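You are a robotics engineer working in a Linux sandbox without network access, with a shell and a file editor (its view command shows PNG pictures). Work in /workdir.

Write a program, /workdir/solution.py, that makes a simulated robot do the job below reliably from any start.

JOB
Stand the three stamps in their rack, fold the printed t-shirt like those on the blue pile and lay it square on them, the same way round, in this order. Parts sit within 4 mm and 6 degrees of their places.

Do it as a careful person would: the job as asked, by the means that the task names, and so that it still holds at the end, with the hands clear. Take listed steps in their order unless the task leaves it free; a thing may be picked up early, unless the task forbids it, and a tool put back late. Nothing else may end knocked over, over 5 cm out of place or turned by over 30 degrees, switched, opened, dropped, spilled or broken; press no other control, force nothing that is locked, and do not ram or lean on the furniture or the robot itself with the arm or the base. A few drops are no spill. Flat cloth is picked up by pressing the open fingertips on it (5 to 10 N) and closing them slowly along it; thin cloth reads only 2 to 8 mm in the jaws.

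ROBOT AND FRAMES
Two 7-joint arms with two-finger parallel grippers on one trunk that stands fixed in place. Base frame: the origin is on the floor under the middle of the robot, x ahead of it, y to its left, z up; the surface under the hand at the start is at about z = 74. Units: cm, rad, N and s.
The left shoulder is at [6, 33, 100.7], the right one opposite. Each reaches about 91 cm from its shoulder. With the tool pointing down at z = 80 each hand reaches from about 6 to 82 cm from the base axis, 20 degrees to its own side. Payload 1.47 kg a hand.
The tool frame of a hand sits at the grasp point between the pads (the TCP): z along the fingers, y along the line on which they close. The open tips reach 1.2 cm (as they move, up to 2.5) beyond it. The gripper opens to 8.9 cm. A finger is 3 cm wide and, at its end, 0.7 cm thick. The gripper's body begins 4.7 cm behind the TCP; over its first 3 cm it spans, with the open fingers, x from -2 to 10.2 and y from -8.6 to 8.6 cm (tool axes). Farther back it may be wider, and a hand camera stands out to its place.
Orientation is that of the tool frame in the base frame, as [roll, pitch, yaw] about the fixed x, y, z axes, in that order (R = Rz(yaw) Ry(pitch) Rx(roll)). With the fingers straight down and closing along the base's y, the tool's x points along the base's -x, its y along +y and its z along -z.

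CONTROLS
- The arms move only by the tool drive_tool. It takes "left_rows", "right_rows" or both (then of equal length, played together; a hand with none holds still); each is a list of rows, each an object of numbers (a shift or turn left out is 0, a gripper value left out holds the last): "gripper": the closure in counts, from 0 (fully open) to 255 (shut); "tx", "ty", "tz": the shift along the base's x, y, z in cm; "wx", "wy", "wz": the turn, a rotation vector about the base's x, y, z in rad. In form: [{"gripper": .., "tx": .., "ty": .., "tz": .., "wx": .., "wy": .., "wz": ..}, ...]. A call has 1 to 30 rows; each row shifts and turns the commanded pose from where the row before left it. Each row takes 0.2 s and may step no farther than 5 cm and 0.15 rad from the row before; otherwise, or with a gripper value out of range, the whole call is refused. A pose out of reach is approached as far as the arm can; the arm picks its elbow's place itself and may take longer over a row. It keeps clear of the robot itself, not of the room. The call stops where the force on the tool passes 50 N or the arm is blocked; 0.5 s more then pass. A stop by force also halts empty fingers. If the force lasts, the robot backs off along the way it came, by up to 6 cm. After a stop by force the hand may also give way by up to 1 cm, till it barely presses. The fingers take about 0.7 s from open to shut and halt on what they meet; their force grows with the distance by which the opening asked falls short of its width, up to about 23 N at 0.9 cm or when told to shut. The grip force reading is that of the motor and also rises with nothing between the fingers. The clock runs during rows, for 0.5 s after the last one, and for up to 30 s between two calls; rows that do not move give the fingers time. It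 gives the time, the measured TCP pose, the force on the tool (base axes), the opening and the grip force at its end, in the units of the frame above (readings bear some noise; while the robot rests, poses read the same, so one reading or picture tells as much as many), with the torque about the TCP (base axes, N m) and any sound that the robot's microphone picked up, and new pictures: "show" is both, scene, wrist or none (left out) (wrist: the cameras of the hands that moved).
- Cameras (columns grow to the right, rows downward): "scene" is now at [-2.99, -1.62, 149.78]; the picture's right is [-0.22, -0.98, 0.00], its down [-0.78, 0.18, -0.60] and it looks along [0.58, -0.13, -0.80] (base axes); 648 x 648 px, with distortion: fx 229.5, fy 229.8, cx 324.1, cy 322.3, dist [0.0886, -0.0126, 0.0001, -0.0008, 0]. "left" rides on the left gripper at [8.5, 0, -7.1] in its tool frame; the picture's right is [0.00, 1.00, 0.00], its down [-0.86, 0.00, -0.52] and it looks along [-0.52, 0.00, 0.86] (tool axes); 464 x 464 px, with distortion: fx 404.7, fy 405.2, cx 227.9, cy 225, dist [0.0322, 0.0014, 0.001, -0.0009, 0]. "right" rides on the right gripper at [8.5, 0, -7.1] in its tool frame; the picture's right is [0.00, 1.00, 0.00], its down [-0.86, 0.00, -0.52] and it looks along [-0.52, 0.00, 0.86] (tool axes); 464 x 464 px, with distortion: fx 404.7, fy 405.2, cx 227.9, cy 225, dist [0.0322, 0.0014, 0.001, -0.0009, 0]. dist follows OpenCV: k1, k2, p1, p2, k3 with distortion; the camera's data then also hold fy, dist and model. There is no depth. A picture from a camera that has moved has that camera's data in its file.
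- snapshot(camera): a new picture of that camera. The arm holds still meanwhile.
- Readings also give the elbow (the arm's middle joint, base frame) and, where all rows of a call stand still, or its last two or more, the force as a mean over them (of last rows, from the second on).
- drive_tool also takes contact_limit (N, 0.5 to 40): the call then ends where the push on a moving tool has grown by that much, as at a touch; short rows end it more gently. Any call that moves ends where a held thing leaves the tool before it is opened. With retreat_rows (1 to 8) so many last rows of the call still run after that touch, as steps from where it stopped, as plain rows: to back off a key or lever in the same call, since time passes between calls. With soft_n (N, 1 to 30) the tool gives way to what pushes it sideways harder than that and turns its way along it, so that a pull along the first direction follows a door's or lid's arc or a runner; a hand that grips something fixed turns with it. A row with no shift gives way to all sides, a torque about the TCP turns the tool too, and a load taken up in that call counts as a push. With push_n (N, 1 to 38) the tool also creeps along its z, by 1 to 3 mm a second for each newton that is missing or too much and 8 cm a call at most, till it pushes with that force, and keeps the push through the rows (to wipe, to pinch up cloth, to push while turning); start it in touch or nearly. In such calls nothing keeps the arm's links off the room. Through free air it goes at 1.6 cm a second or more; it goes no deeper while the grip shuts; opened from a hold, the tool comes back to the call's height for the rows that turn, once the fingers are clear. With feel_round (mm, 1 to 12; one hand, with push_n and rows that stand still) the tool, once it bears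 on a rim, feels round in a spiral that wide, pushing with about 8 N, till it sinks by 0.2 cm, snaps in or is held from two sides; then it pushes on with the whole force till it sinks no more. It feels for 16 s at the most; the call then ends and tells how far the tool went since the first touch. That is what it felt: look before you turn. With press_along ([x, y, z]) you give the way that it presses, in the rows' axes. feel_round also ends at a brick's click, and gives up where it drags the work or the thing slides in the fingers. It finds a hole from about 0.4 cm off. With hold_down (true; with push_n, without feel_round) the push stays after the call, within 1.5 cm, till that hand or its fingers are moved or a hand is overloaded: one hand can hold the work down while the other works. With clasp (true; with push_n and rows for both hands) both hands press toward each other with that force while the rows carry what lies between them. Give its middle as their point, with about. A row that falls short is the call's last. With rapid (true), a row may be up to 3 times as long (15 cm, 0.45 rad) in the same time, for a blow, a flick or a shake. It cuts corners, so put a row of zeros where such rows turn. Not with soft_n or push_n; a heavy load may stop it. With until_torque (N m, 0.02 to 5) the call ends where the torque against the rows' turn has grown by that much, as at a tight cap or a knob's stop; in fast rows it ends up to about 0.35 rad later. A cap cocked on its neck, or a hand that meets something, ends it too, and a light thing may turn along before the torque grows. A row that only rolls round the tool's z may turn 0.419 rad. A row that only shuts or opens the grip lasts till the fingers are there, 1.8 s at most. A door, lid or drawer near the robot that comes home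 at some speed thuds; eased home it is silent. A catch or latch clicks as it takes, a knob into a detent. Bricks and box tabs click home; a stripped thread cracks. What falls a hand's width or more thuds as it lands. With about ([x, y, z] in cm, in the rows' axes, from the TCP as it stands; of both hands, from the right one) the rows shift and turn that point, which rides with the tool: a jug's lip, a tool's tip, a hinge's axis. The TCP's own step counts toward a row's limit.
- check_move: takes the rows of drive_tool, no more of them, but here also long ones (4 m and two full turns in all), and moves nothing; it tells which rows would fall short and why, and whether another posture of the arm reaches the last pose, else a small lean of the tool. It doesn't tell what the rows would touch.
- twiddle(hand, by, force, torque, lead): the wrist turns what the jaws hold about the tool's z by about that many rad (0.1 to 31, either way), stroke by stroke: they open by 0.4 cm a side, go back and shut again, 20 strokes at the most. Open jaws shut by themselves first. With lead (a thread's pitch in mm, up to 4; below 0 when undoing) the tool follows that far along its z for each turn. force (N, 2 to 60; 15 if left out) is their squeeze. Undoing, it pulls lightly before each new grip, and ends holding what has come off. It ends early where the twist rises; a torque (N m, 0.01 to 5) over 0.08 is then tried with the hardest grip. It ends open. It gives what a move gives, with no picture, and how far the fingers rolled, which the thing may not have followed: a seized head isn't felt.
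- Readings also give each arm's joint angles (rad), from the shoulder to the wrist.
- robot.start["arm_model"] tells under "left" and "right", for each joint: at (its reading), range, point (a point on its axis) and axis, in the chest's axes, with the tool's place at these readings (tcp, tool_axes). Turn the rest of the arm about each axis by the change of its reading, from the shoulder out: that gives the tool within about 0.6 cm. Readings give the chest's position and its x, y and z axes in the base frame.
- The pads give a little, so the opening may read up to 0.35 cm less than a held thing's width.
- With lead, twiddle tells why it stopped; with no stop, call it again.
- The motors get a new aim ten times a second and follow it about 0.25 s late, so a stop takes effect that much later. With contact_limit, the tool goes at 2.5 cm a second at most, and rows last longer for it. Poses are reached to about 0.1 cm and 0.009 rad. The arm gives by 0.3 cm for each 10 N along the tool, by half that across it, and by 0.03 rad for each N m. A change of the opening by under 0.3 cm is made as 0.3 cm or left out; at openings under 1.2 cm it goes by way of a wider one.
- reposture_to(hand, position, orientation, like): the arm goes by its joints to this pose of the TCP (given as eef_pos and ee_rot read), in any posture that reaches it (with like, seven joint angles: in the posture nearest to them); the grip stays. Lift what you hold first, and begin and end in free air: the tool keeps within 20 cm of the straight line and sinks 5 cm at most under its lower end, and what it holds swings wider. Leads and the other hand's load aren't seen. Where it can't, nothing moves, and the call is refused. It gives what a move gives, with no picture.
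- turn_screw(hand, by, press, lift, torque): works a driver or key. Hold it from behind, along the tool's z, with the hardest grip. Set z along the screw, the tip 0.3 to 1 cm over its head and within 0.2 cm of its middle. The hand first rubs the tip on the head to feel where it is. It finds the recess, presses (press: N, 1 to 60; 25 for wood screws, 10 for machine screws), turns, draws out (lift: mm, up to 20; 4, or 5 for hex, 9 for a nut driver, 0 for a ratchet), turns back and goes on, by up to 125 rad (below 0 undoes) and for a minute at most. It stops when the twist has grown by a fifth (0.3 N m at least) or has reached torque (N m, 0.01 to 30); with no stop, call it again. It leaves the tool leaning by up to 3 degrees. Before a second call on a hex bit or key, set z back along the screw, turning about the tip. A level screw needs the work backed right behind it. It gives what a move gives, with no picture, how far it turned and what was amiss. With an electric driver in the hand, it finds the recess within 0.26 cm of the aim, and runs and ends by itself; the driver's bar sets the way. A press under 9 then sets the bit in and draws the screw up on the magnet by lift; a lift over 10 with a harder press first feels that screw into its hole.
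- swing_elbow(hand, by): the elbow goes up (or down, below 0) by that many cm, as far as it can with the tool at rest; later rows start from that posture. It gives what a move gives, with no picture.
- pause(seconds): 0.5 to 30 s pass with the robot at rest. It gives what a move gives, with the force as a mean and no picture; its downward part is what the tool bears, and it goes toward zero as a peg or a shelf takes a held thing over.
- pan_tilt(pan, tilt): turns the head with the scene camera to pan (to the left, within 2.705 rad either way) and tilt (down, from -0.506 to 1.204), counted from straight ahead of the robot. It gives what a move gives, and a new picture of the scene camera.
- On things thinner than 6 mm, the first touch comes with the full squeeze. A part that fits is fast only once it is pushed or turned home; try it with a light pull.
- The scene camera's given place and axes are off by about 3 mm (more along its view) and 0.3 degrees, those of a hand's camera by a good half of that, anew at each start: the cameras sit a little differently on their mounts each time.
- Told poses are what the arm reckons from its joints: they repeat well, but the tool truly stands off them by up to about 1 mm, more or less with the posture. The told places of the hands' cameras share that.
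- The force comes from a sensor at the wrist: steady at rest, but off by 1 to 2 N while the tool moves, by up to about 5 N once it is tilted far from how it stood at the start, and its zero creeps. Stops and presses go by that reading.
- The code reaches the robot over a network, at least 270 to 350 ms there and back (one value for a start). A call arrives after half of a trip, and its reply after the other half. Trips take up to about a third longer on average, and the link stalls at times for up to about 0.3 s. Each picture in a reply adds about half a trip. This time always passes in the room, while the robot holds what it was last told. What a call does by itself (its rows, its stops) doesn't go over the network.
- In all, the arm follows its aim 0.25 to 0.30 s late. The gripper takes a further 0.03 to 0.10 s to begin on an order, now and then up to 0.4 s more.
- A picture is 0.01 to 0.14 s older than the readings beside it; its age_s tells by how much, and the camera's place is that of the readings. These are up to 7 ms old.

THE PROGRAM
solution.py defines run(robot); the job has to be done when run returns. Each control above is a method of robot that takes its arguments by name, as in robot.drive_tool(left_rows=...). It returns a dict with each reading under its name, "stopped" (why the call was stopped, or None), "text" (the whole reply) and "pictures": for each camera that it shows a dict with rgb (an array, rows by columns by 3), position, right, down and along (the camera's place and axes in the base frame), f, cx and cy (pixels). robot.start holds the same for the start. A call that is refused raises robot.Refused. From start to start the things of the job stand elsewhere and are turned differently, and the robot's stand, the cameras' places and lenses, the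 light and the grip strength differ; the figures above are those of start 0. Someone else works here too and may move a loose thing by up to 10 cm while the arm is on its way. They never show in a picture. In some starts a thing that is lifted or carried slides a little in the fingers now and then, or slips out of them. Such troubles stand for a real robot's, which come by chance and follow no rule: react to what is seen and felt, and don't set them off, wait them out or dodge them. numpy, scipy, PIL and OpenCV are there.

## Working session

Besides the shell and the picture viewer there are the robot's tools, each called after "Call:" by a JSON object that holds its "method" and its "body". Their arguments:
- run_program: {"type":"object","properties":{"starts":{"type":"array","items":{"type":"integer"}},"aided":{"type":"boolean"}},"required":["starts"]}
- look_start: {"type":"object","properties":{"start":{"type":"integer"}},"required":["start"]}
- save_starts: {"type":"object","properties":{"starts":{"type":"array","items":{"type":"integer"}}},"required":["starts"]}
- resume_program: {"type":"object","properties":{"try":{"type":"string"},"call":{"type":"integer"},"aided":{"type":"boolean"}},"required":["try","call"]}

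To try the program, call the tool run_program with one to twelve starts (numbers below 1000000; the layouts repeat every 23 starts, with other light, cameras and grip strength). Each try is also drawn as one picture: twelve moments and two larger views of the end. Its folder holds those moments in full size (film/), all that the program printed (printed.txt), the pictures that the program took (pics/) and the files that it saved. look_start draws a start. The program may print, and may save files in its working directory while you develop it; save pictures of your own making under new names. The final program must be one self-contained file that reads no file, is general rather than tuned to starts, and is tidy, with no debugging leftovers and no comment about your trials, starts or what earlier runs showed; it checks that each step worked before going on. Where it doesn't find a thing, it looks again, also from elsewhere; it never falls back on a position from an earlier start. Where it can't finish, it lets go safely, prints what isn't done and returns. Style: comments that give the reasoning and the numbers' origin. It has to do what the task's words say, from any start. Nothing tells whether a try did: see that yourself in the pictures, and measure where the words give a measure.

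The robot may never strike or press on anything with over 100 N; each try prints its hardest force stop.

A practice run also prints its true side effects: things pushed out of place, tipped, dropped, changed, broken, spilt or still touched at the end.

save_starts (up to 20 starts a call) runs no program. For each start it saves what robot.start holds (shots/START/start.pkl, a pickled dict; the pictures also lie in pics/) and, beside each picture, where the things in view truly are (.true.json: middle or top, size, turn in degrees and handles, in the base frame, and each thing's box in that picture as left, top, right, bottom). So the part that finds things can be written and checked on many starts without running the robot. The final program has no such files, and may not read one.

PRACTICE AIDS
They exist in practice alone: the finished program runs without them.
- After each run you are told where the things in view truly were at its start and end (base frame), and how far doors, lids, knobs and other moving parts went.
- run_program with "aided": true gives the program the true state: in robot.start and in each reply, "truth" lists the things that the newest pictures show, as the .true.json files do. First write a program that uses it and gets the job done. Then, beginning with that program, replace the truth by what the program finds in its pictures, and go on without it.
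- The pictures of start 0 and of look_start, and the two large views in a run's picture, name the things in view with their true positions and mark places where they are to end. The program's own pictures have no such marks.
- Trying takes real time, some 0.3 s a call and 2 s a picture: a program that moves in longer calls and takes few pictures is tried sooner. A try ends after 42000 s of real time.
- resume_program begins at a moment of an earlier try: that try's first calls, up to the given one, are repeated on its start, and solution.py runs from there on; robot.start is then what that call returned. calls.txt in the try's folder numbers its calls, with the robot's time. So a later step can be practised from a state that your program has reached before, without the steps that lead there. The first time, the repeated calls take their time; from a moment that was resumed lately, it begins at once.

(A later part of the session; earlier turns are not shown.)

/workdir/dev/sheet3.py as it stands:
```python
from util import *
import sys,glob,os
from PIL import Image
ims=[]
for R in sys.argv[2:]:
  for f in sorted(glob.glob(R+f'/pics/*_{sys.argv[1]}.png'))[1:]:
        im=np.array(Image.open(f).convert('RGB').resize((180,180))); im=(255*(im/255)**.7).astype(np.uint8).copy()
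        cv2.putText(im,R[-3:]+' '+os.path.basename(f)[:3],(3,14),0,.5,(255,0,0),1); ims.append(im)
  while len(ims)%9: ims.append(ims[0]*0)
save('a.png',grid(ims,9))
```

View /workdir/dev/a1.png

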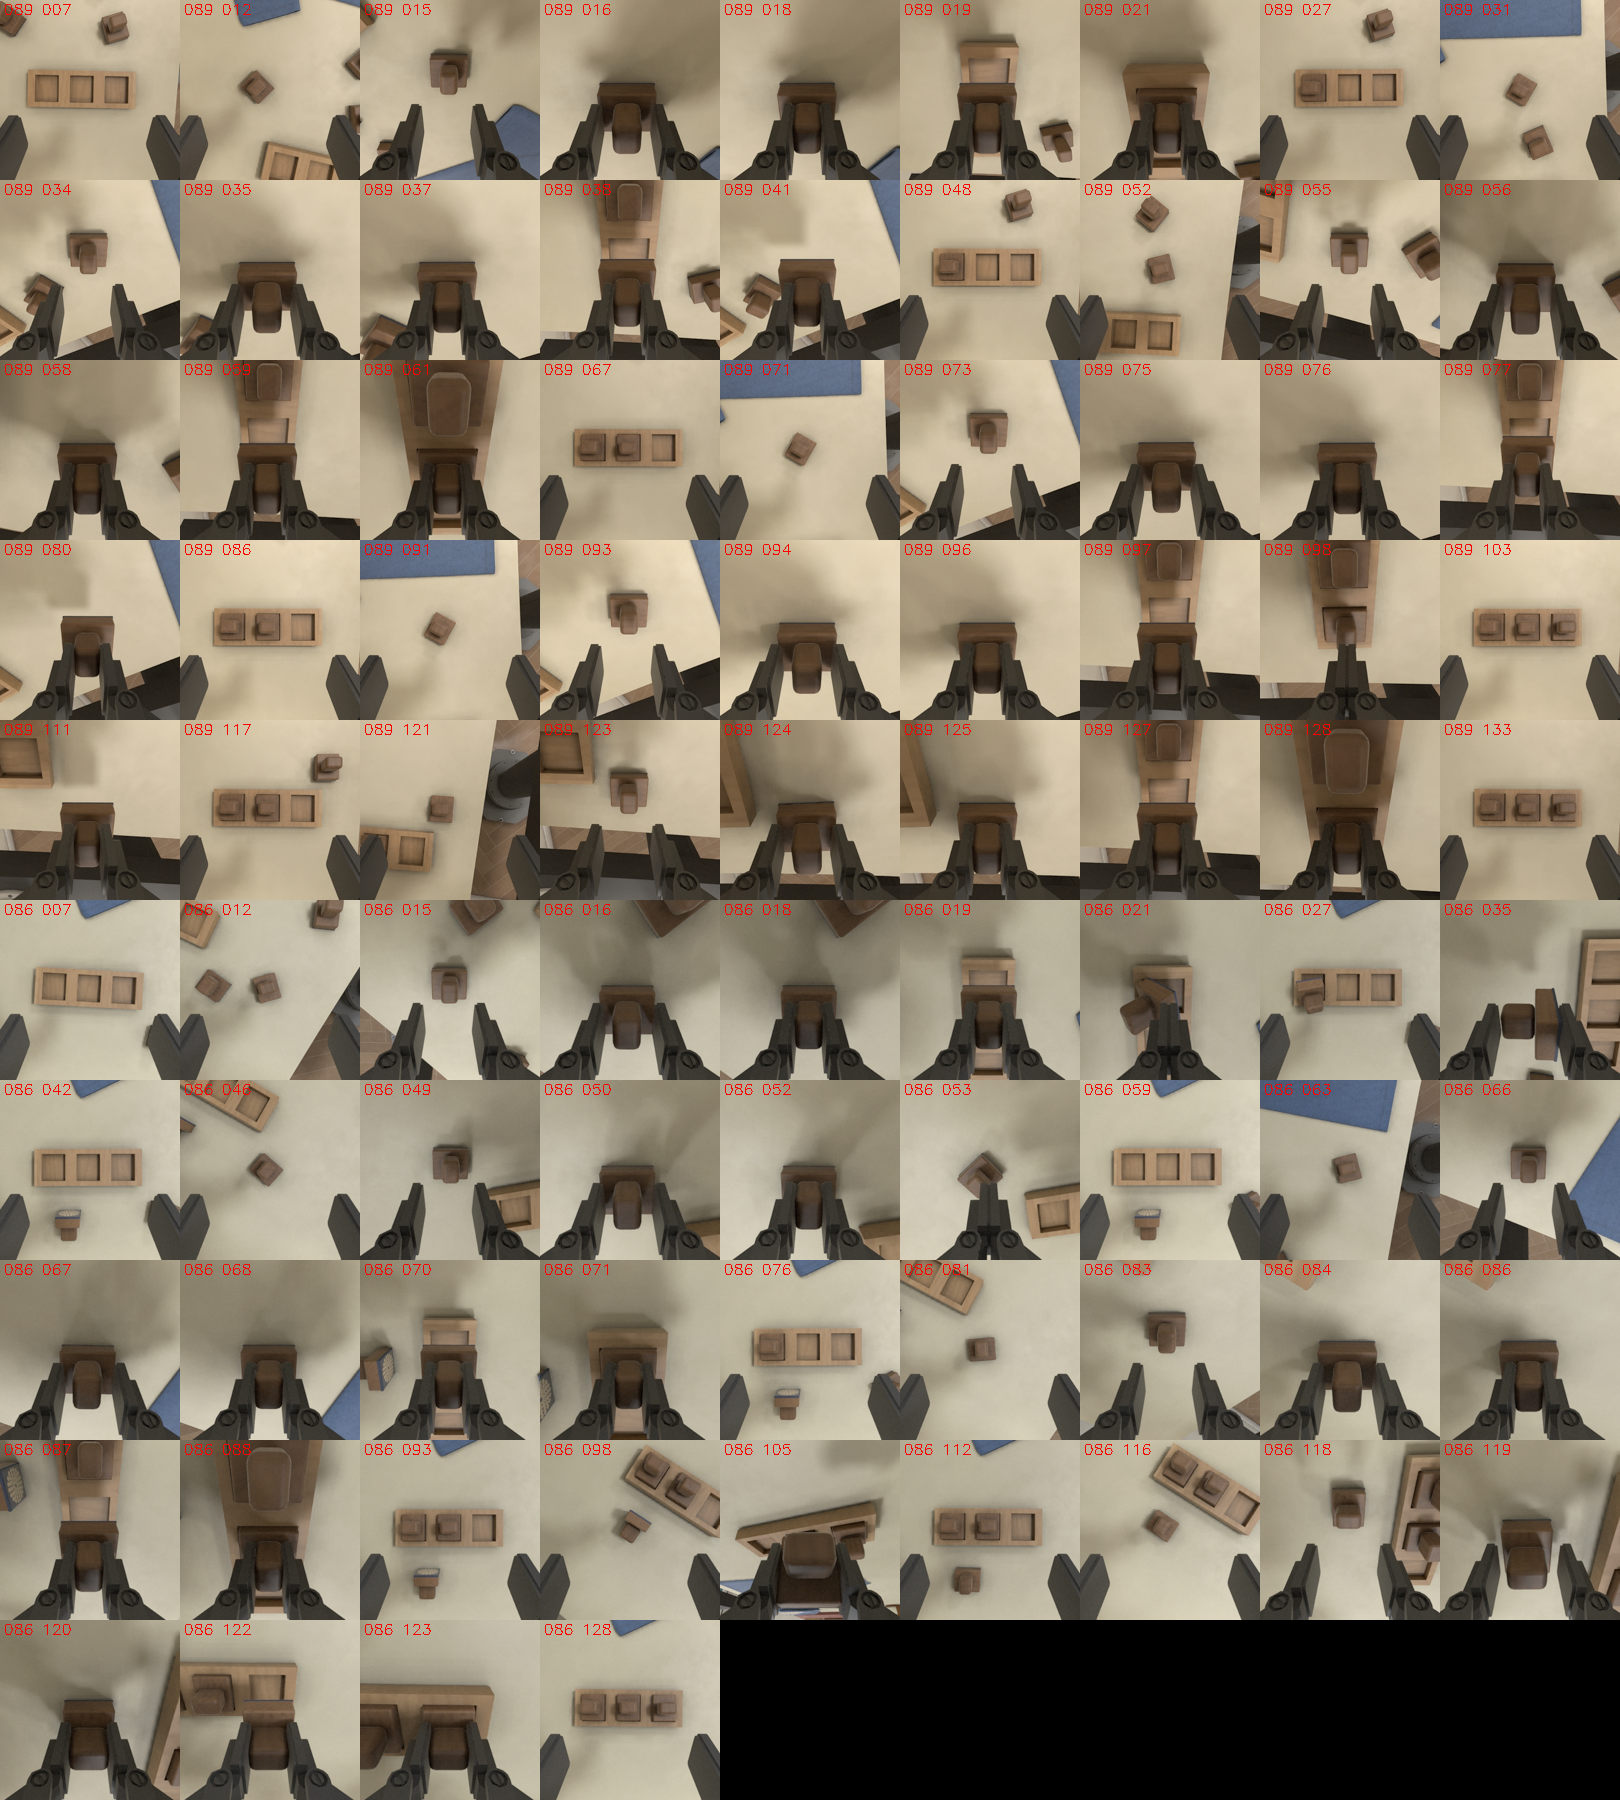

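View /workdir/dev/a2.png

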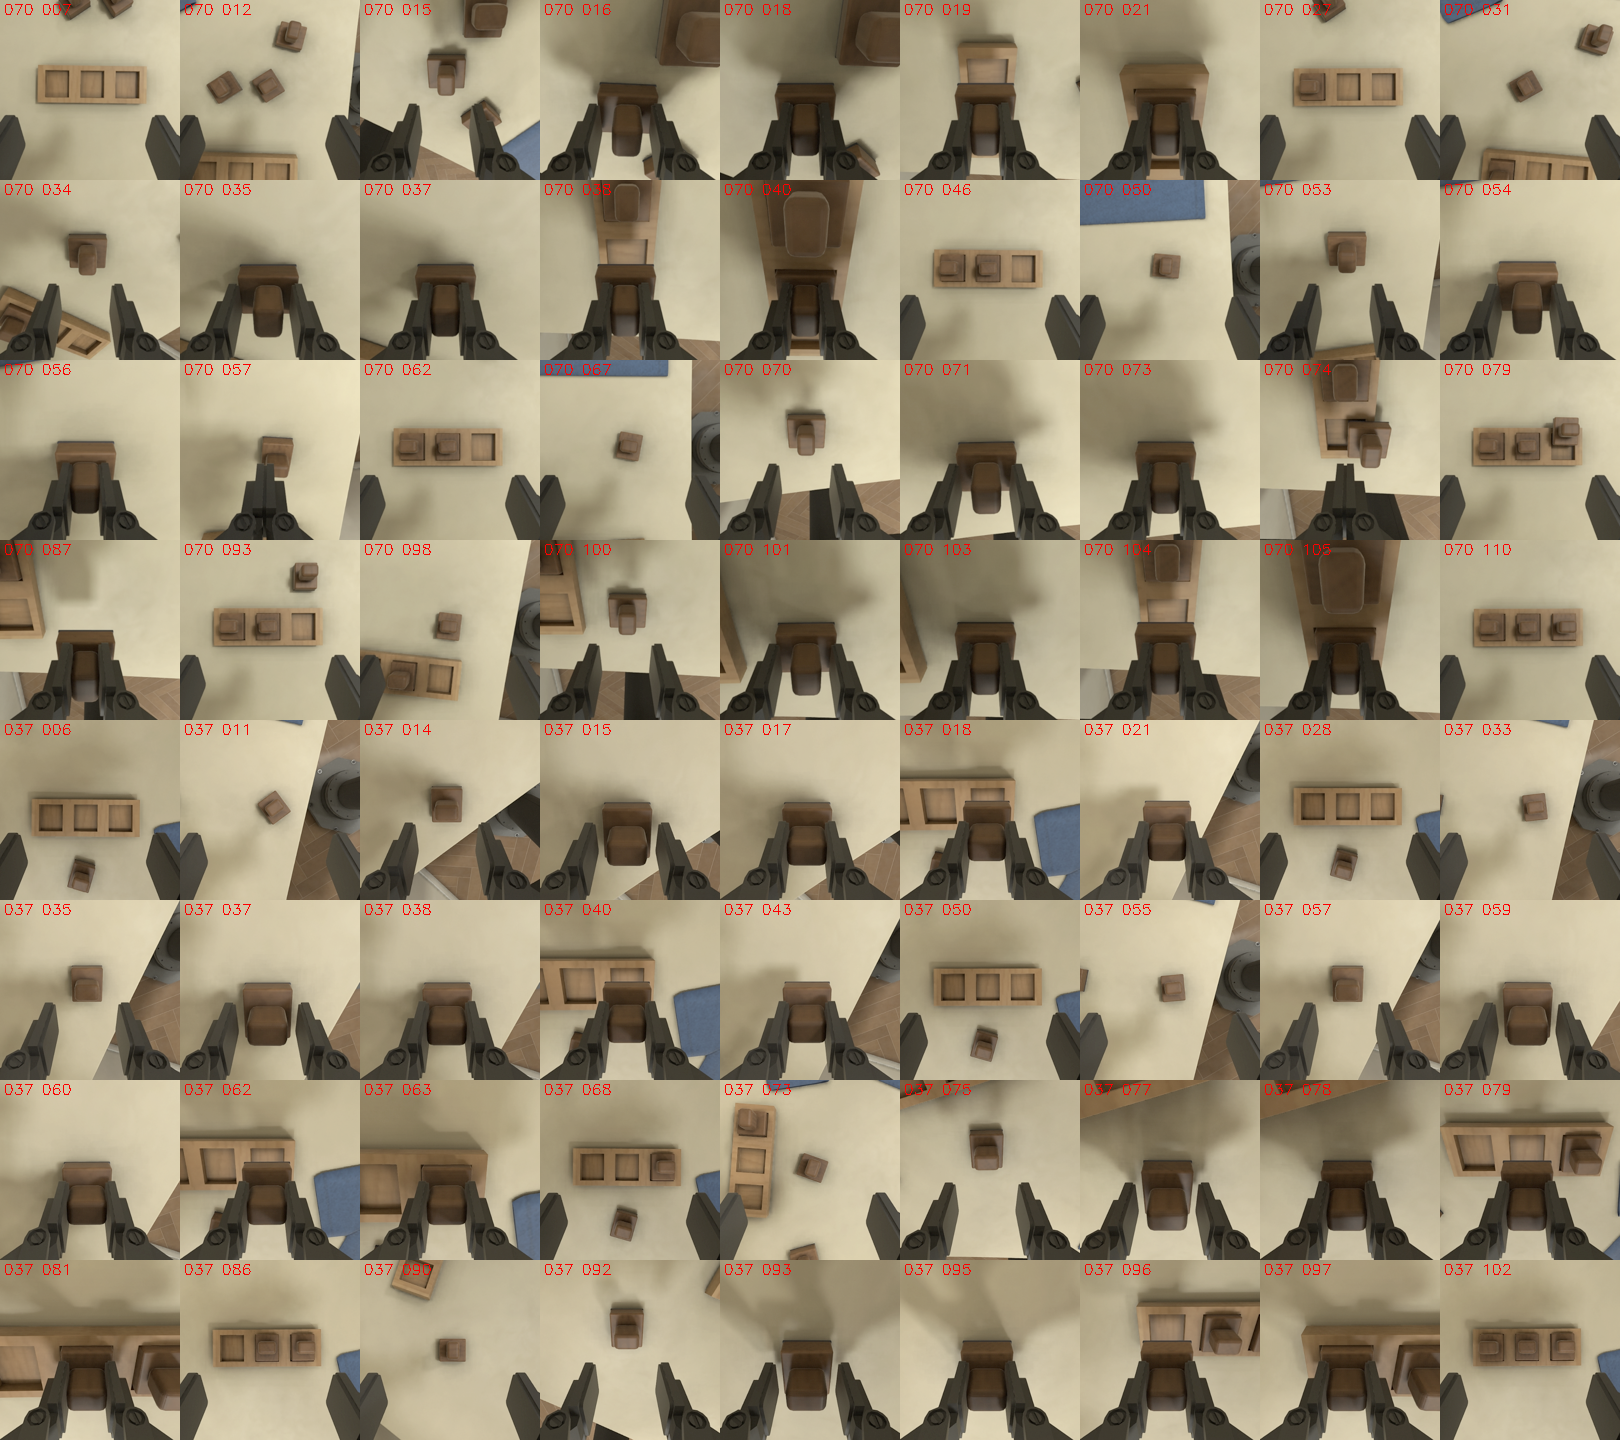

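View /workdir/dev/a3.png

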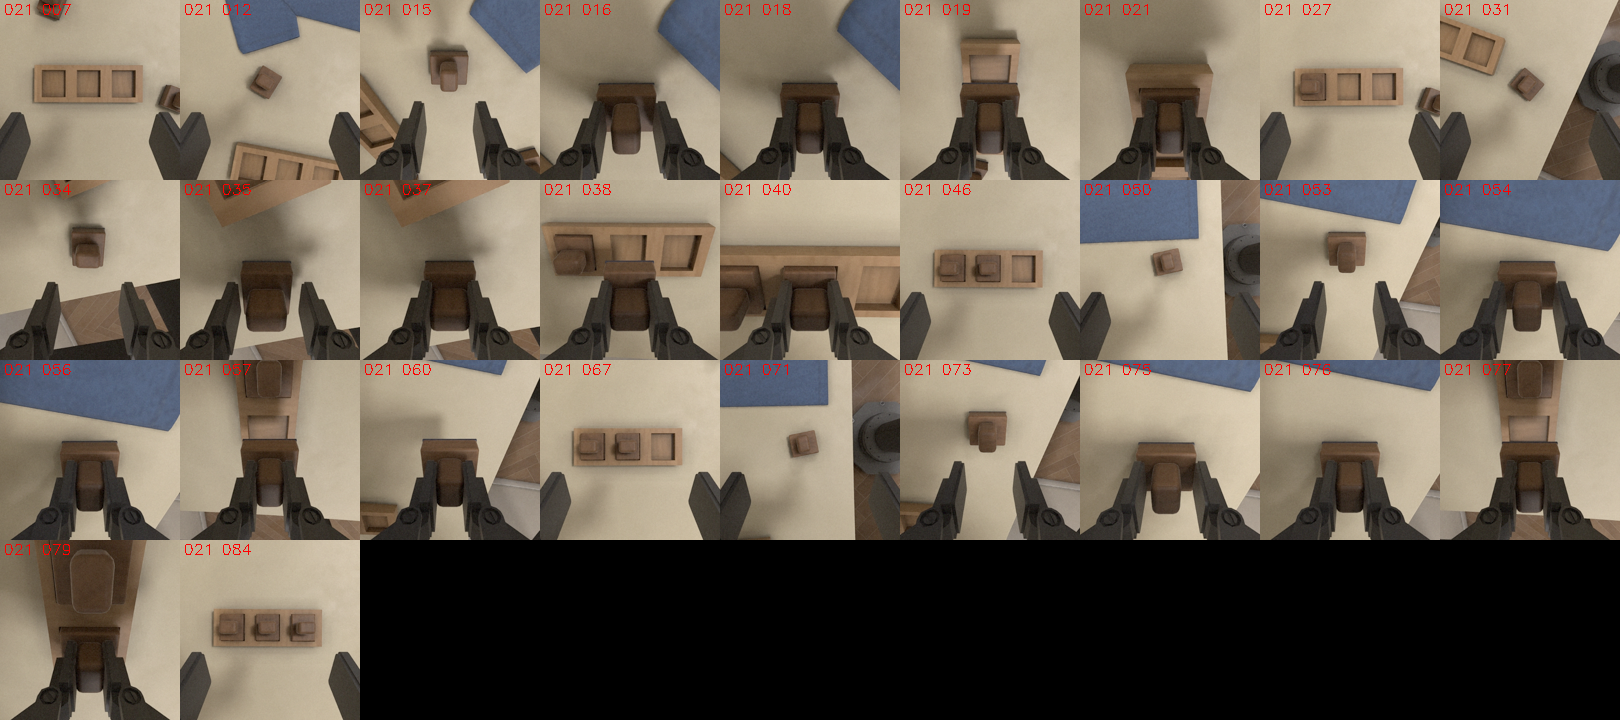

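Call:
{"method": "run_program", "body": {"starts": [159,160,161,162,163,164,165,166,167,168,169,170]}}

```text
start 159: the program ran to its end; ended at 454 s after 164 calls; force stops 0; side effects: none; picture: runs/067_start159/film.png
truly, at the start (base frame, cm): stamp rack middle [59.5, 24.6, 75.0], turned -109.0 degrees; carved stamp middle [37.7, 18.2, 76.3], turned 138.0 degrees; carved stamp middle [66.5, 11.3, 76.3], turned -49.0 degrees; carved stamp middle [39.8, 5.5, 76.3], turned 179.0 degrees; printed t-shirt middle [60.1, -20.0, 74.2], its own corners (two of the hem, then the upper outer ends) [[37.0, -3.3, 74.2], [37.0, -36.6, 74.2], [71.6, -45.2, 74.3], [71.6, 5.2, 74.3]], the middle of its top edge [80.4, -20.0, 74.2], 100% lying open
truly, at the end (base frame, cm): stamp rack middle [59.1, 24.5, 75.0], turned -108.0 degrees; carved stamp middle [59.2, 24.5, 77.3], turned 71.0 degrees; carved stamp middle [65.1, 22.6, 77.3], turned -108.0 degrees; carved stamp middle [53.3, 26.4, 77.3], turned -109.0 degrees; printed t-shirt middle [50.1, -56.1, 79.3], its own corners (two of the hem, then the upper outer ends) [[57.3, -52.8, 78.9], [58.4, -59.5, 79.1], [56.1, -53.1, 78.7], [55.1, -60.2, 79.5]], the middle of its top edge [62.0, -54.2, 78.4], 29% lying open; folded blue t-shirt middle [51.4, -56.4, 77.1], turned -84.0 degrees; folded blue t-shirt middle [52.8, -56.7, 75.0], turned -87.0 degrees
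The three stamps stand in their rack.
The t-shirt lies on the pile, with its edges up to 0.9 cm and its size 0.8 cm beyond the pile's, and its print 0.8 cm off theirs.

start 160: the program ran to its end; ended at 480 s after 169 calls; force stops 0; side effects: none; picture: runs/067_start160/film.png
truly, at the start (base frame, cm): stamp rack middle [62.8, 26.8, 75.0], turned -74.0 degrees; carved stamp middle [60.0, 6.9, 76.3], turned 127.0 degrees; carved stamp middle [51.1, 5.1, 76.3], turned -57.0 degrees; carved stamp middle [41.7, 3.8, 76.3], turned 88.0 degrees; printed t-shirt middle [60.1, -20.0, 74.2], its own corners (two of the hem, then the upper outer ends) [[37.0, -3.3, 74.2], [37.0, -36.6, 74.2], [71.6, -45.2, 74.3], [71.6, 5.2, 74.3]], the middle of its top edge [80.4, -20.0, 74.2], 100% lying open
truly, at the end (base frame, cm): stamp rack middle [62.4, 27.0, 75.0], turned -74.0 degrees; carved stamp middle [68.4, 28.7, 77.3], turned 106.0 degrees; carved stamp middle [56.5, 25.3, 77.3], turned -73.0 degrees; carved stamp middle [62.5, 26.9, 77.3], turned 106.0 degrees; printed t-shirt middle [60.8, -58.7, 79.2], its own corners (two of the hem, then the upper outer ends) [[70.5, -54.4, 79.1], [70.3, -61.7, 79.1], [66.3, -57.0, 78.7], [63.6, -63.3, 79.4]], the middle of its top edge [71.8, -59.0, 78.3], 28% lying open
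The three stamps stand in their rack.
The t-shirt lies on the pile, with its edges up to 0.5 cm and its size 0.6 cm beyond the pile's, and its print 0.7 cm off theirs.

start 161: the program ran to its end; ended at 461 s after 164 calls; force stops 0; side effects: none; picture: runs/067_start161/film.png
truly, at the start (base frame, cm): stamp rack middle [57.5, 13.5, 75.0], turned 180.0 degrees; carved stamp middle [41.9, 6.9, 76.3], turned 143.0 degrees; carved stamp middle [48.8, 26.9, 76.3], turned -168.0 degrees; carved stamp middle [47.8, 16.4, 76.3], turned 112.0 degrees; printed t-shirt middle [60.1, -20.0, 74.2], its own corners (two of the hem, then the upper outer ends) [[37.0, -3.3, 74.2], [37.0, -36.6, 74.2], [71.6, -45.2, 74.3], [71.6, 5.2, 74.3]], the middle of its top edge [80.4, -20.0, 74.2], 100% lying open
truly, at the end (base frame, cm): stamp rack middle [57.2, 13.7, 75.0], turned -180.0 degrees; carved stamp middle [57.2, 13.6, 77.3], turned -179.0 degrees; carved stamp middle [57.1, 19.9, 77.3], turned 180.0 degrees; carved stamp middle [57.3, 7.4, 77.3], turned -179.0 degrees; printed t-shirt middle [53.3, -59.3, 79.3], its own corners (two of the hem, then the upper outer ends) [[60.9, -55.5, 79.1], [59.7, -62.5, 79.7], [59.1, -56.8, 78.8], [58.0, -64.0, 79.7]], the middle of its top edge [65.0, -60.2, 78.5], 29% lying open; folded blue t-shirt middle [54.7, -59.0, 77.1], turned -92.0 degrees
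The three stamps stand in their rack.
The t-shirt lies on the pile, with its edges up to 0.7 cm and its size 0.6 cm beyond the pile's, and its print 1.1 cm off theirs.

start 162: the program ran to its end; ended at 671 s after 257 calls; force stops 0; side effects: none; picture: runs/067_start162/film.png
truly, at the start (base frame, cm): stamp rack middle [43.0, 39.3, 75.0], turned 146.0 degrees; carved stamp middle [45.3, 7.9, 76.3], turned -146.0 degrees; carved stamp middle [48.5, 17.3, 76.3], turned -104.0 degrees; carved stamp middle [62.3, 16.2, 76.3], turned -65.0 degrees; printed t-shirt middle [55.1, -15.0, 74.2], its own corners (two of the hem, then the upper outer ends) [[32.0, 1.7, 74.2], [32.0, -31.6, 74.2], [66.6, -40.2, 74.3], [66.6, 10.2, 74.3]], the middle of its top edge [75.4, -15.0, 74.2], 100% lying open
truly, at the end (base frame, cm): stamp rack middle [42.6, 39.2, 75.0], turned 146.0 degrees; carved stamp middle [39.2, 34.0, 77.3], turned -34.0 degrees; carved stamp middle [42.7, 39.2, 77.3], turned -34.0 degrees; carved stamp middle [46.1, 44.4, 77.3], turned -35.0 degrees; printed t-shirt middle [50.2, -52.9, 79.4], its own corners (two of the hem, then the upper outer ends) [[58.9, -48.8, 79.5], [57.7, -55.9, 78.9], [55.8, -49.8, 78.7], [53.4, -58.3, 79.5]], the middle of its top edge [61.9, -53.4, 78.3], 28% lying open; folded blue t-shirt middle [52.0, -52.9, 77.1], turned -94.0 degrees; folded blue t-shirt middle [53.0, -54.1, 75.0], turned -96.0 degrees
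The three stamps stand in their rack.
The t-shirt lies on the pile, with its edges up to 0.3 cm and its size 0.1 cm beyond the pile's, and its print 1.1 cm off theirs.

start 163: the program ran to its end; ended at 498 s after 174 calls; force stops 0; side effects: none; picture: runs/067_start163/film.png
truly, at the start (base frame, cm): stamp rack middle [73.5, 23.8, 75.0], turned -161.0 degrees; carved stamp middle [58.0, 36.3, 76.3], turned -142.0 degrees; carved stamp middle [43.6, 17.3, 76.3], turned -40.0 degrees; carved stamp middle [63.2, 20.9, 76.3], turned 4.0 degrees; printed t-shirt middle [65.1, -15.0, 74.2], its own corners (two of the hem, then the upper outer ends) [[42.0, 1.7, 74.2], [42.0, -31.6, 74.2], [76.6, -40.2, 74.3], [76.6, 10.2, 74.3]], the middle of its top edge [85.4, -15.0, 74.2], 100% lying open
truly, at the end (base frame, cm): stamp rack middle [72.9, 23.9, 75.0], turned -160.0 degrees; carved stamp middle [70.9, 29.7, 77.3], turned -161.0 degrees; carved stamp middle [75.2, 18.0, 77.3], turned 21.0 degrees; carved stamp middle [73.0, 23.8, 77.3], turned 20.0 degrees; printed t-shirt middle [54.7, -48.2, 79.3], its own corners (two of the hem, then the upper outer ends) [[61.2, -45.2, 79.5], [62.9, -52.5, 79.0], [59.4, -45.7, 79.2], [58.6, -53.2, 79.5]], the middle of its top edge [66.4, -48.3, 78.4], 28% lying open; folded blue t-shirt middle [56.2, -48.6, 77.1], turned -95.0 degrees
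The three stamps stand in their rack.
The t-shirt lies on the pile, with its edges up to 0.6 cm and its size 0.3 cm beyond the pile's, and its print 1.0 cm off theirs.

start 164: the program ran to its end; ended at 533 s after 189 calls; force stops 0; side effects: none; picture: runs/067_start164/film.png
truly, at the start (base frame, cm): stamp rack middle [66.5, 21.9, 75.0], turned -172.0 degrees; carved stamp middle [53.7, 10.3, 76.3], turned 59.0 degrees; carved stamp middle [51.5, 27.2, 76.3], turned 165.0 degrees; carved stamp middle [43.0, 14.1, 76.3], turned -87.0 degrees; printed t-shirt middle [65.1, -15.0, 74.2], its own corners (two of the hem, then the upper outer ends) [[42.0, 1.7, 74.2], [42.0, -31.6, 74.2], [76.6, -40.2, 74.3], [76.6, 10.2, 74.3]], the middle of its top edge [85.4, -15.0, 74.2], 100% lying open
truly, at the end (base frame, cm): stamp rack middle [65.9, 22.2, 75.0], turned -172.0 degrees; carved stamp middle [65.0, 28.3, 77.3], turned 8.0 degrees; carved stamp middle [65.9, 22.2, 77.3], turned -172.0 degrees; carved stamp middle [66.9, 16.1, 77.3], turned 9.0 degrees; printed t-shirt middle [62.8, -54.1, 79.2], its own corners (two of the hem, then the upper outer ends) [[70.1, -51.1, 79.2], [71.0, -58.0, 78.9], [66.9, -50.6, 79.4], [65.9, -59.5, 79.5]], the middle of its top edge [74.9, -54.3, 78.2], 29% lying open
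The three stamps stand in their rack.
The t-shirt lies on the pile, with its edges up to 0.8 cm and its size 0.3 cm beyond the pile's, and its print 0.5 cm off theirs.

start 165: the program ran to its end; ended at 554 s after 198 calls; force stops 0; side effects: none; picture: runs/067_start165/film.png
truly, at the start (base frame, cm): stamp rack middle [65.5, 29.1, 75.0], turned -174.0 degrees; carved stamp middle [44.8, 11.5, 76.3], turned 112.0 degrees; carved stamp middle [55.7, -0.6, 76.3], turned -89.0 degrees; carved stamp middle [48.2, 4.2, 76.3], turned -172.0 degrees; printed t-shirt middle [65.1, -25.0, 74.2], its own corners (two of the hem, then the upper outer ends) [[42.0, -8.3, 74.2], [42.0, -41.6, 74.2], [76.6, -50.2, 74.3], [76.6, 0.2, 74.3]], the middle of its top edge [85.4, -25.0, 74.2], 100% lying open
truly, at the end (base frame, cm): stamp rack middle [65.0, 29.9, 75.0], turned -173.0 degrees; carved stamp middle [65.8, 23.7, 77.3], turned -173.0 degrees; carved stamp middle [65.1, 29.8, 77.3], turned 7.0 degrees; carved stamp middle [64.4, 36.0, 77.3], turned -174.0 degrees; printed t-shirt middle [58.5, -66.5, 79.4], its own corners (two of the hem, then the upper outer ends) [[67.1, -58.5, 78.7], [66.0, -69.4, 79.5], [63.8, -62.7, 79.2], [63.1, -70.7, 79.9]], the middle of its top edge [69.8, -65.4, 78.3], 29% lying open
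The three stamps stand in their rack.
The t-shirt lies on the pile, with its edges up to 1.5 cm and its size 1.4 cm beyond the pile's, and its print 0.9 cm off theirs.

start 166: the program ran to its end; ended at 527 s after 189 calls; force stops 0; side effects: none; picture: runs/067_start166/film.png
truly, at the start (base frame, cm): stamp rack middle [73.0, 28.8, 75.0], turned 97.0 degrees; carved stamp middle [49.8, 31.0, 76.3], turned -42.0 degrees; carved stamp middle [47.8, 14.5, 76.3], turned -64.0 degrees; carved stamp middle [58.1, 35.7, 76.3], turned -4.0 degrees; printed t-shirt middle [65.1, -10.0, 74.2], its own corners (two of the hem, then the upper outer ends) [[42.0, 6.7, 74.2], [42.0, -26.6, 74.2], [76.6, -35.2, 74.3], [76.6, 15.2, 74.3]], the middle of its top edge [85.4, -10.0, 74.2], 100% lying open
truly, at the end (base frame, cm): stamp rack middle [72.0, 29.0, 75.0], turned 97.0 degrees; carved stamp middle [72.1, 29.0, 77.3], turned -83.0 degrees; carved stamp middle [66.0, 28.3, 77.3], turned -83.0 degrees; carved stamp middle [78.2, 29.7, 77.3], turned -84.0 degrees; printed t-shirt middle [55.1, -44.1, 79.4], its own corners (two of the hem, then the upper outer ends) [[65.4, -40.6, 78.9], [62.0, -49.6, 79.0], [60.5, -42.7, 78.6], [57.2, -47.6, 79.2]], the middle of its top edge [66.5, -45.0, 78.3], 28% lying open; folded blue t-shirt middle [56.0, -43.9, 77.1], turned -99.0 degrees
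The three stamps stand in their rack.
The t-shirt lies on the pile, with its edges up to 0.6 cm and its size 0.9 cm beyond the pile's, and its print 0.8 cm off theirs.

start 167: the program ran to its end; ended at 498 s after 174 calls; force stops 0; side effects: none; picture: runs/067_start167/film.png
truly, at the start (base frame, cm): stamp rack middle [71.0, 27.4, 75.0], turned -111.0 degrees; carved stamp middle [70.2, 15.3, 76.3], turned 98.0 degrees; carved stamp middle [57.0, 2.0, 76.3], turned -91.0 degrees; carved stamp middle [51.9, 19.0, 76.3], turned -20.0 degrees; printed t-shirt middle [65.1, -20.0, 74.2], its own corners (two of the hem, then the upper outer ends) [[42.0, -3.3, 74.2], [42.0, -36.6, 74.2], [76.6, -45.2, 74.3], [76.6, 5.2, 74.3]], the middle of its top edge [85.4, -20.0, 74.2], 100% lying open
truly, at the end (base frame, cm): stamp rack middle [70.5, 27.2, 75.0], turned -110.0 degrees; carved stamp middle [70.6, 27.2, 77.3], turned 70.0 degrees; carved stamp middle [76.4, 25.1, 77.3], turned -110.0 degrees; carved stamp middle [64.7, 29.4, 77.3], turned 69.0 degrees; printed t-shirt middle [58.8, -58.9, 79.2], its own corners (two of the hem, then the upper outer ends) [[65.4, -54.3, 79.9], [68.4, -62.0, 79.2], [64.5, -57.0, 78.8], [61.1, -63.8, 79.4]], the middle of its top edge [69.8, -60.0, 78.4], 28% lying open
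The three stamps stand in their rack.
The t-shirt lies on the pile, with its edges up to 0.6 cm and its size 0.5 cm beyond the pile's, and its print 1.7 cm off theirs.

start 168: the program ran to its end; ended at 578 s after 211 calls; force stops 0; side effects: none; picture: runs/067_start168/film.png
truly, at the start (base frame, cm): stamp rack middle [54.9, 11.7, 75.0], turned -85.0 degrees; carved stamp middle [38.0, 11.6, 76.3], turned -103.0 degrees; carved stamp middle [40.2, -4.3, 76.3], turned 2.0 degrees; carved stamp middle [51.1, -10.3, 76.3], turned -4.0 degrees; printed t-shirt middle [60.1, -30.0, 74.2], its own corners (two of the hem, then the upper outer ends) [[37.0, -13.3, 74.2], [37.0, -46.6, 74.2], [71.6, -55.2, 74.3], [71.6, -4.8, 74.3]], the middle of its top edge [80.4, -30.0, 74.2], 100% lying open; folded blue t-shirt middle [54.0, -66.6, 77.1], turned -101.0 degrees
truly, at the end (base frame, cm): stamp rack middle [53.7, 12.2, 75.0], turned -85.0 degrees; carved stamp middle [59.9, 12.7, 77.3], turned -85.0 degrees; carved stamp middle [53.8, 12.2, 77.3], turned 96.0 degrees; carved stamp middle [47.6, 11.7, 77.3], turned 96.0 degrees; printed t-shirt middle [52.8, -66.0, 79.3], its own corners (two of the hem, then the upper outer ends) [[60.8, -61.3, 79.3], [60.0, -69.8, 79.0], [59.0, -66.1, 78.7], [56.5, -71.3, 79.7]], the middle of its top edge [64.4, -68.8, 78.3], 28% lying open
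The three stamps stand in their rack.
The t-shirt lies on the pile, with its edges up to 0.8 cm and its size 0.6 cm beyond the pile's, and its print 0.9 cm off theirs.

start 169: the program ran to its end; ended at 466 s after 169 calls; force stops 0; side effects: none; picture: runs/067_start169/film.png
truly, at the start (base frame, cm): stamp rack middle [45.6, 27.4, 75.0], turned -86.0 degrees; carved stamp middle [43.1, 6.3, 76.3], turned 58.0 degrees; carved stamp middle [40.4, 15.7, 76.3], turned -69.0 degrees; carved stamp middle [60.0, 15.8, 76.3], turned 151.0 degrees; printed t-shirt middle [55.1, -20.0, 74.2], its own corners (two of the hem, then the upper outer ends) [[32.0, -3.3, 74.2], [32.0, -36.6, 74.2], [66.6, -45.2, 74.3], [66.6, 5.2, 74.3]], the middle of its top edge [75.4, -20.0, 74.2], 100% lying open
truly, at the end (base frame, cm): stamp rack middle [45.3, 27.6, 75.0], turned -87.0 degrees; carved stamp middle [39.2, 27.2, 77.3], turned 94.0 degrees; carved stamp middle [45.4, 27.6, 77.3], turned -86.0 degrees; carved stamp middle [51.5, 27.9, 77.3], turned 93.0 degrees; printed t-shirt middle [44.7, -54.6, 79.3], its own corners (two of the hem, then the upper outer ends) [[53.6, -52.2, 79.1], [53.5, -58.8, 79.2], [49.6, -50.8, 79.0], [48.1, -59.7, 79.7]], the middle of its top edge [56.1, -54.6, 78.3], 27% lying open; folded blue t-shirt middle [46.9, -54.8, 77.1], turned -91.0 degrees; folded blue t-shirt middle [47.9, -55.7, 75.0], turned -93.0 degrees
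The three stamps stand in their rack.
The t-shirt lies on the pile, with its edges up to 0.6 cm and its size -0.4 cm beyond the pile's, and its print 1.8 cm off theirs.

start 170: the program ran to its end; ended at 481 s after 174 calls; force stops 0; side effects: none; picture: runs/067_start170/film.png
truly, at the start (base frame, cm): stamp rack middle [62.5, 24.0, 75.0], turned 95.0 degrees; carved stamp middle [47.7, 0.7, 76.3], turned -170.0 degrees; carved stamp middle [70.3, 9.9, 76.3], turned -106.0 degrees; carved stamp middle [46.3, 25.6, 76.3], turned -16.0 degrees; printed t-shirt middle [65.1, -20.0, 74.2], its own corners (two of the hem, then the upper outer ends) [[42.0, -3.3, 74.2], [42.0, -36.6, 74.2], [76.6, -45.2, 74.3], [76.6, 5.2, 74.3]], the middle of its top edge [85.4, -20.0, 74.2], 100% lying open
truly, at the end (base frame, cm): stamp rack middle [62.0, 24.4, 75.0], turned 94.0 degrees; carved stamp middle [55.8, 24.0, 77.3], turned -85.0 degrees; carved stamp middle [68.2, 24.8, 77.3], turned -86.0 degrees; carved stamp middle [62.1, 24.3, 77.3], turned -85.0 degrees; printed t-shirt middle [52.6, -56.8, 79.3], its own corners (two of the hem, then the upper outer ends) [[58.4, -51.9, 78.9], [60.5, -57.5, 79.2], [58.4, -52.4, 79.0], [57.0, -60.5, 79.6]], the middle of its top edge [63.7, -53.5, 78.3], 27% lying open; folded blue t-shirt middle [54.4, -56.4, 77.1], turned -77.0 degrees
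The three stamps stand in their rack.
The t-shirt lies on the pile, with its edges up to 0.8 cm and its size 0.6 cm beyond the pile's, and its print 1.2 cm off theirs.
```

```bash
cd /workdir/dev && python rid.py 067; for d in ../runs/067_*; do echo $d $(ls $d/pics/*_left.png | wc -l); done
```

```text
159  | w11.8 ahead 0.2 0.2 print [-0.8  0.9] back 0.4  | w12.5 ahead 0.3 0.3 print [-0.7  0.6] back 0.3
160  | w11.3 ahead -0.7 -0.7 print [-0.9  0.1] back 0.3  | w12.3 ahead -0.8 -0.7 print [-0.7 -0.2] back 0.5
161  | w11.6 ahead 0.3 0.3 print [-0.9 -0.2] back -0.1  | w12.5 ahead 0.3 0.3 print [-0.9 -0.6] back -0.1
162  | w11.9 ahead 0.4 0.4 print [-1.  -0.3] back -0.2  | w12.6 ahead 0.4 0.4 print [-1.  -0.6] back -0.3
163  | w11.9 ahead 0.3 0.4 print [-1.1  0.4] back 0.2  | w12.6 ahead 0.3 0.3 print [-1.  0.] back 0.1
164  | w11.1 ahead -0.6 -0.6 print [-0.1  0.1] back 0.5  | w12.3 ahead -0.6 -0.6 print [ 0.1 -0.4] back 0.7
165  | w11.6 ahead 1.8 2.1 print [-1.2 -1.2] back -1.4  | w12.2 ahead -0.5 -0.2 print [-0.2 -0.9] back 0.5
166  | w11.5 ahead -0.2 -0.2 print [-1.1  0.4] back 0.1  | w12.4 ahead -0.1 -0.1 print [-1.  -0.2] back 0.0
167  | w11.6 ahead -0.3 -0.3 print [-1.1 -1. ] back -0.2  | w12.5 ahead -0.2 -0.2 print [-1.  -1.3] back 0.0
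168  | w11.5 ahead 0.2 0.4 print [-0.8 -0.3] back 0.1  | w12.3 ahead 0.1 0.3 print [-0.6 -0.5] back 0.3
169  | w11.3 ahead 0.4 0.6 print [-1.6 -0.2] back -1.1  | w12.4 ahead 0.6 0.7 print [-1.7 -0.6] back -1.1
170  | w11.9 ahead 0.7 0.8 print [-1.2 -0.1] back -0.2  | w12.6 ahead 0.7 0.8 print [-1.1 -0.5] back -0.2
../runs/067_start159 23
../runs/067_start160 23
../runs/067_start161 23
../runs/067_start162 60
../runs/067_start163 23
../runs/067_start164 23
../runs/067_start165 23
../runs/067_start166 23
../runs/067_start167 23
../runs/067_start168 45
../runs/067_start169 23
../runs/067_start170 23
```

View /workdir/dev/a.png

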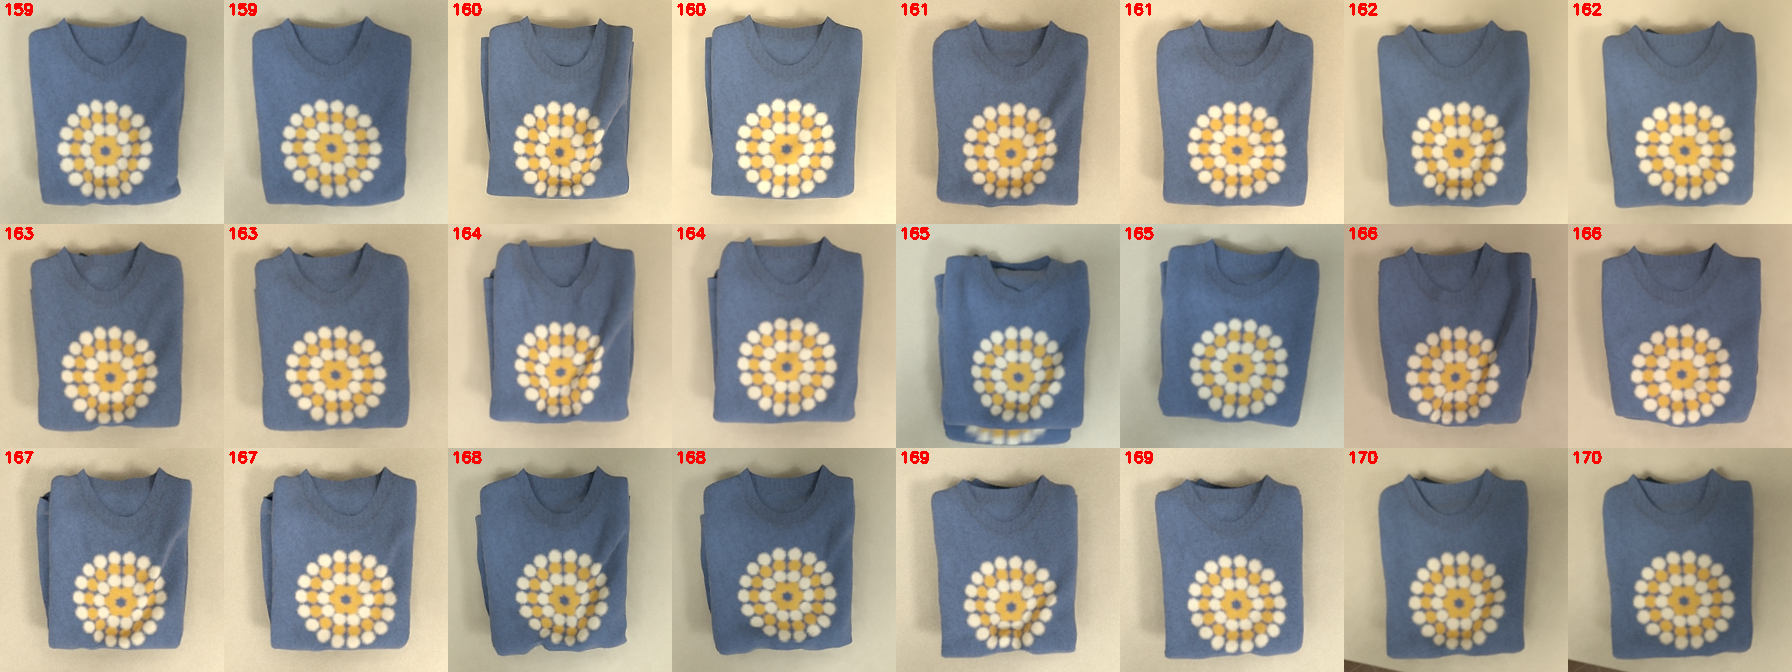

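```bash
cd /workdir/dev && python sheet3.py left ../runs/067_start162 ../runs/067_start168
```

```text
(no output)
```

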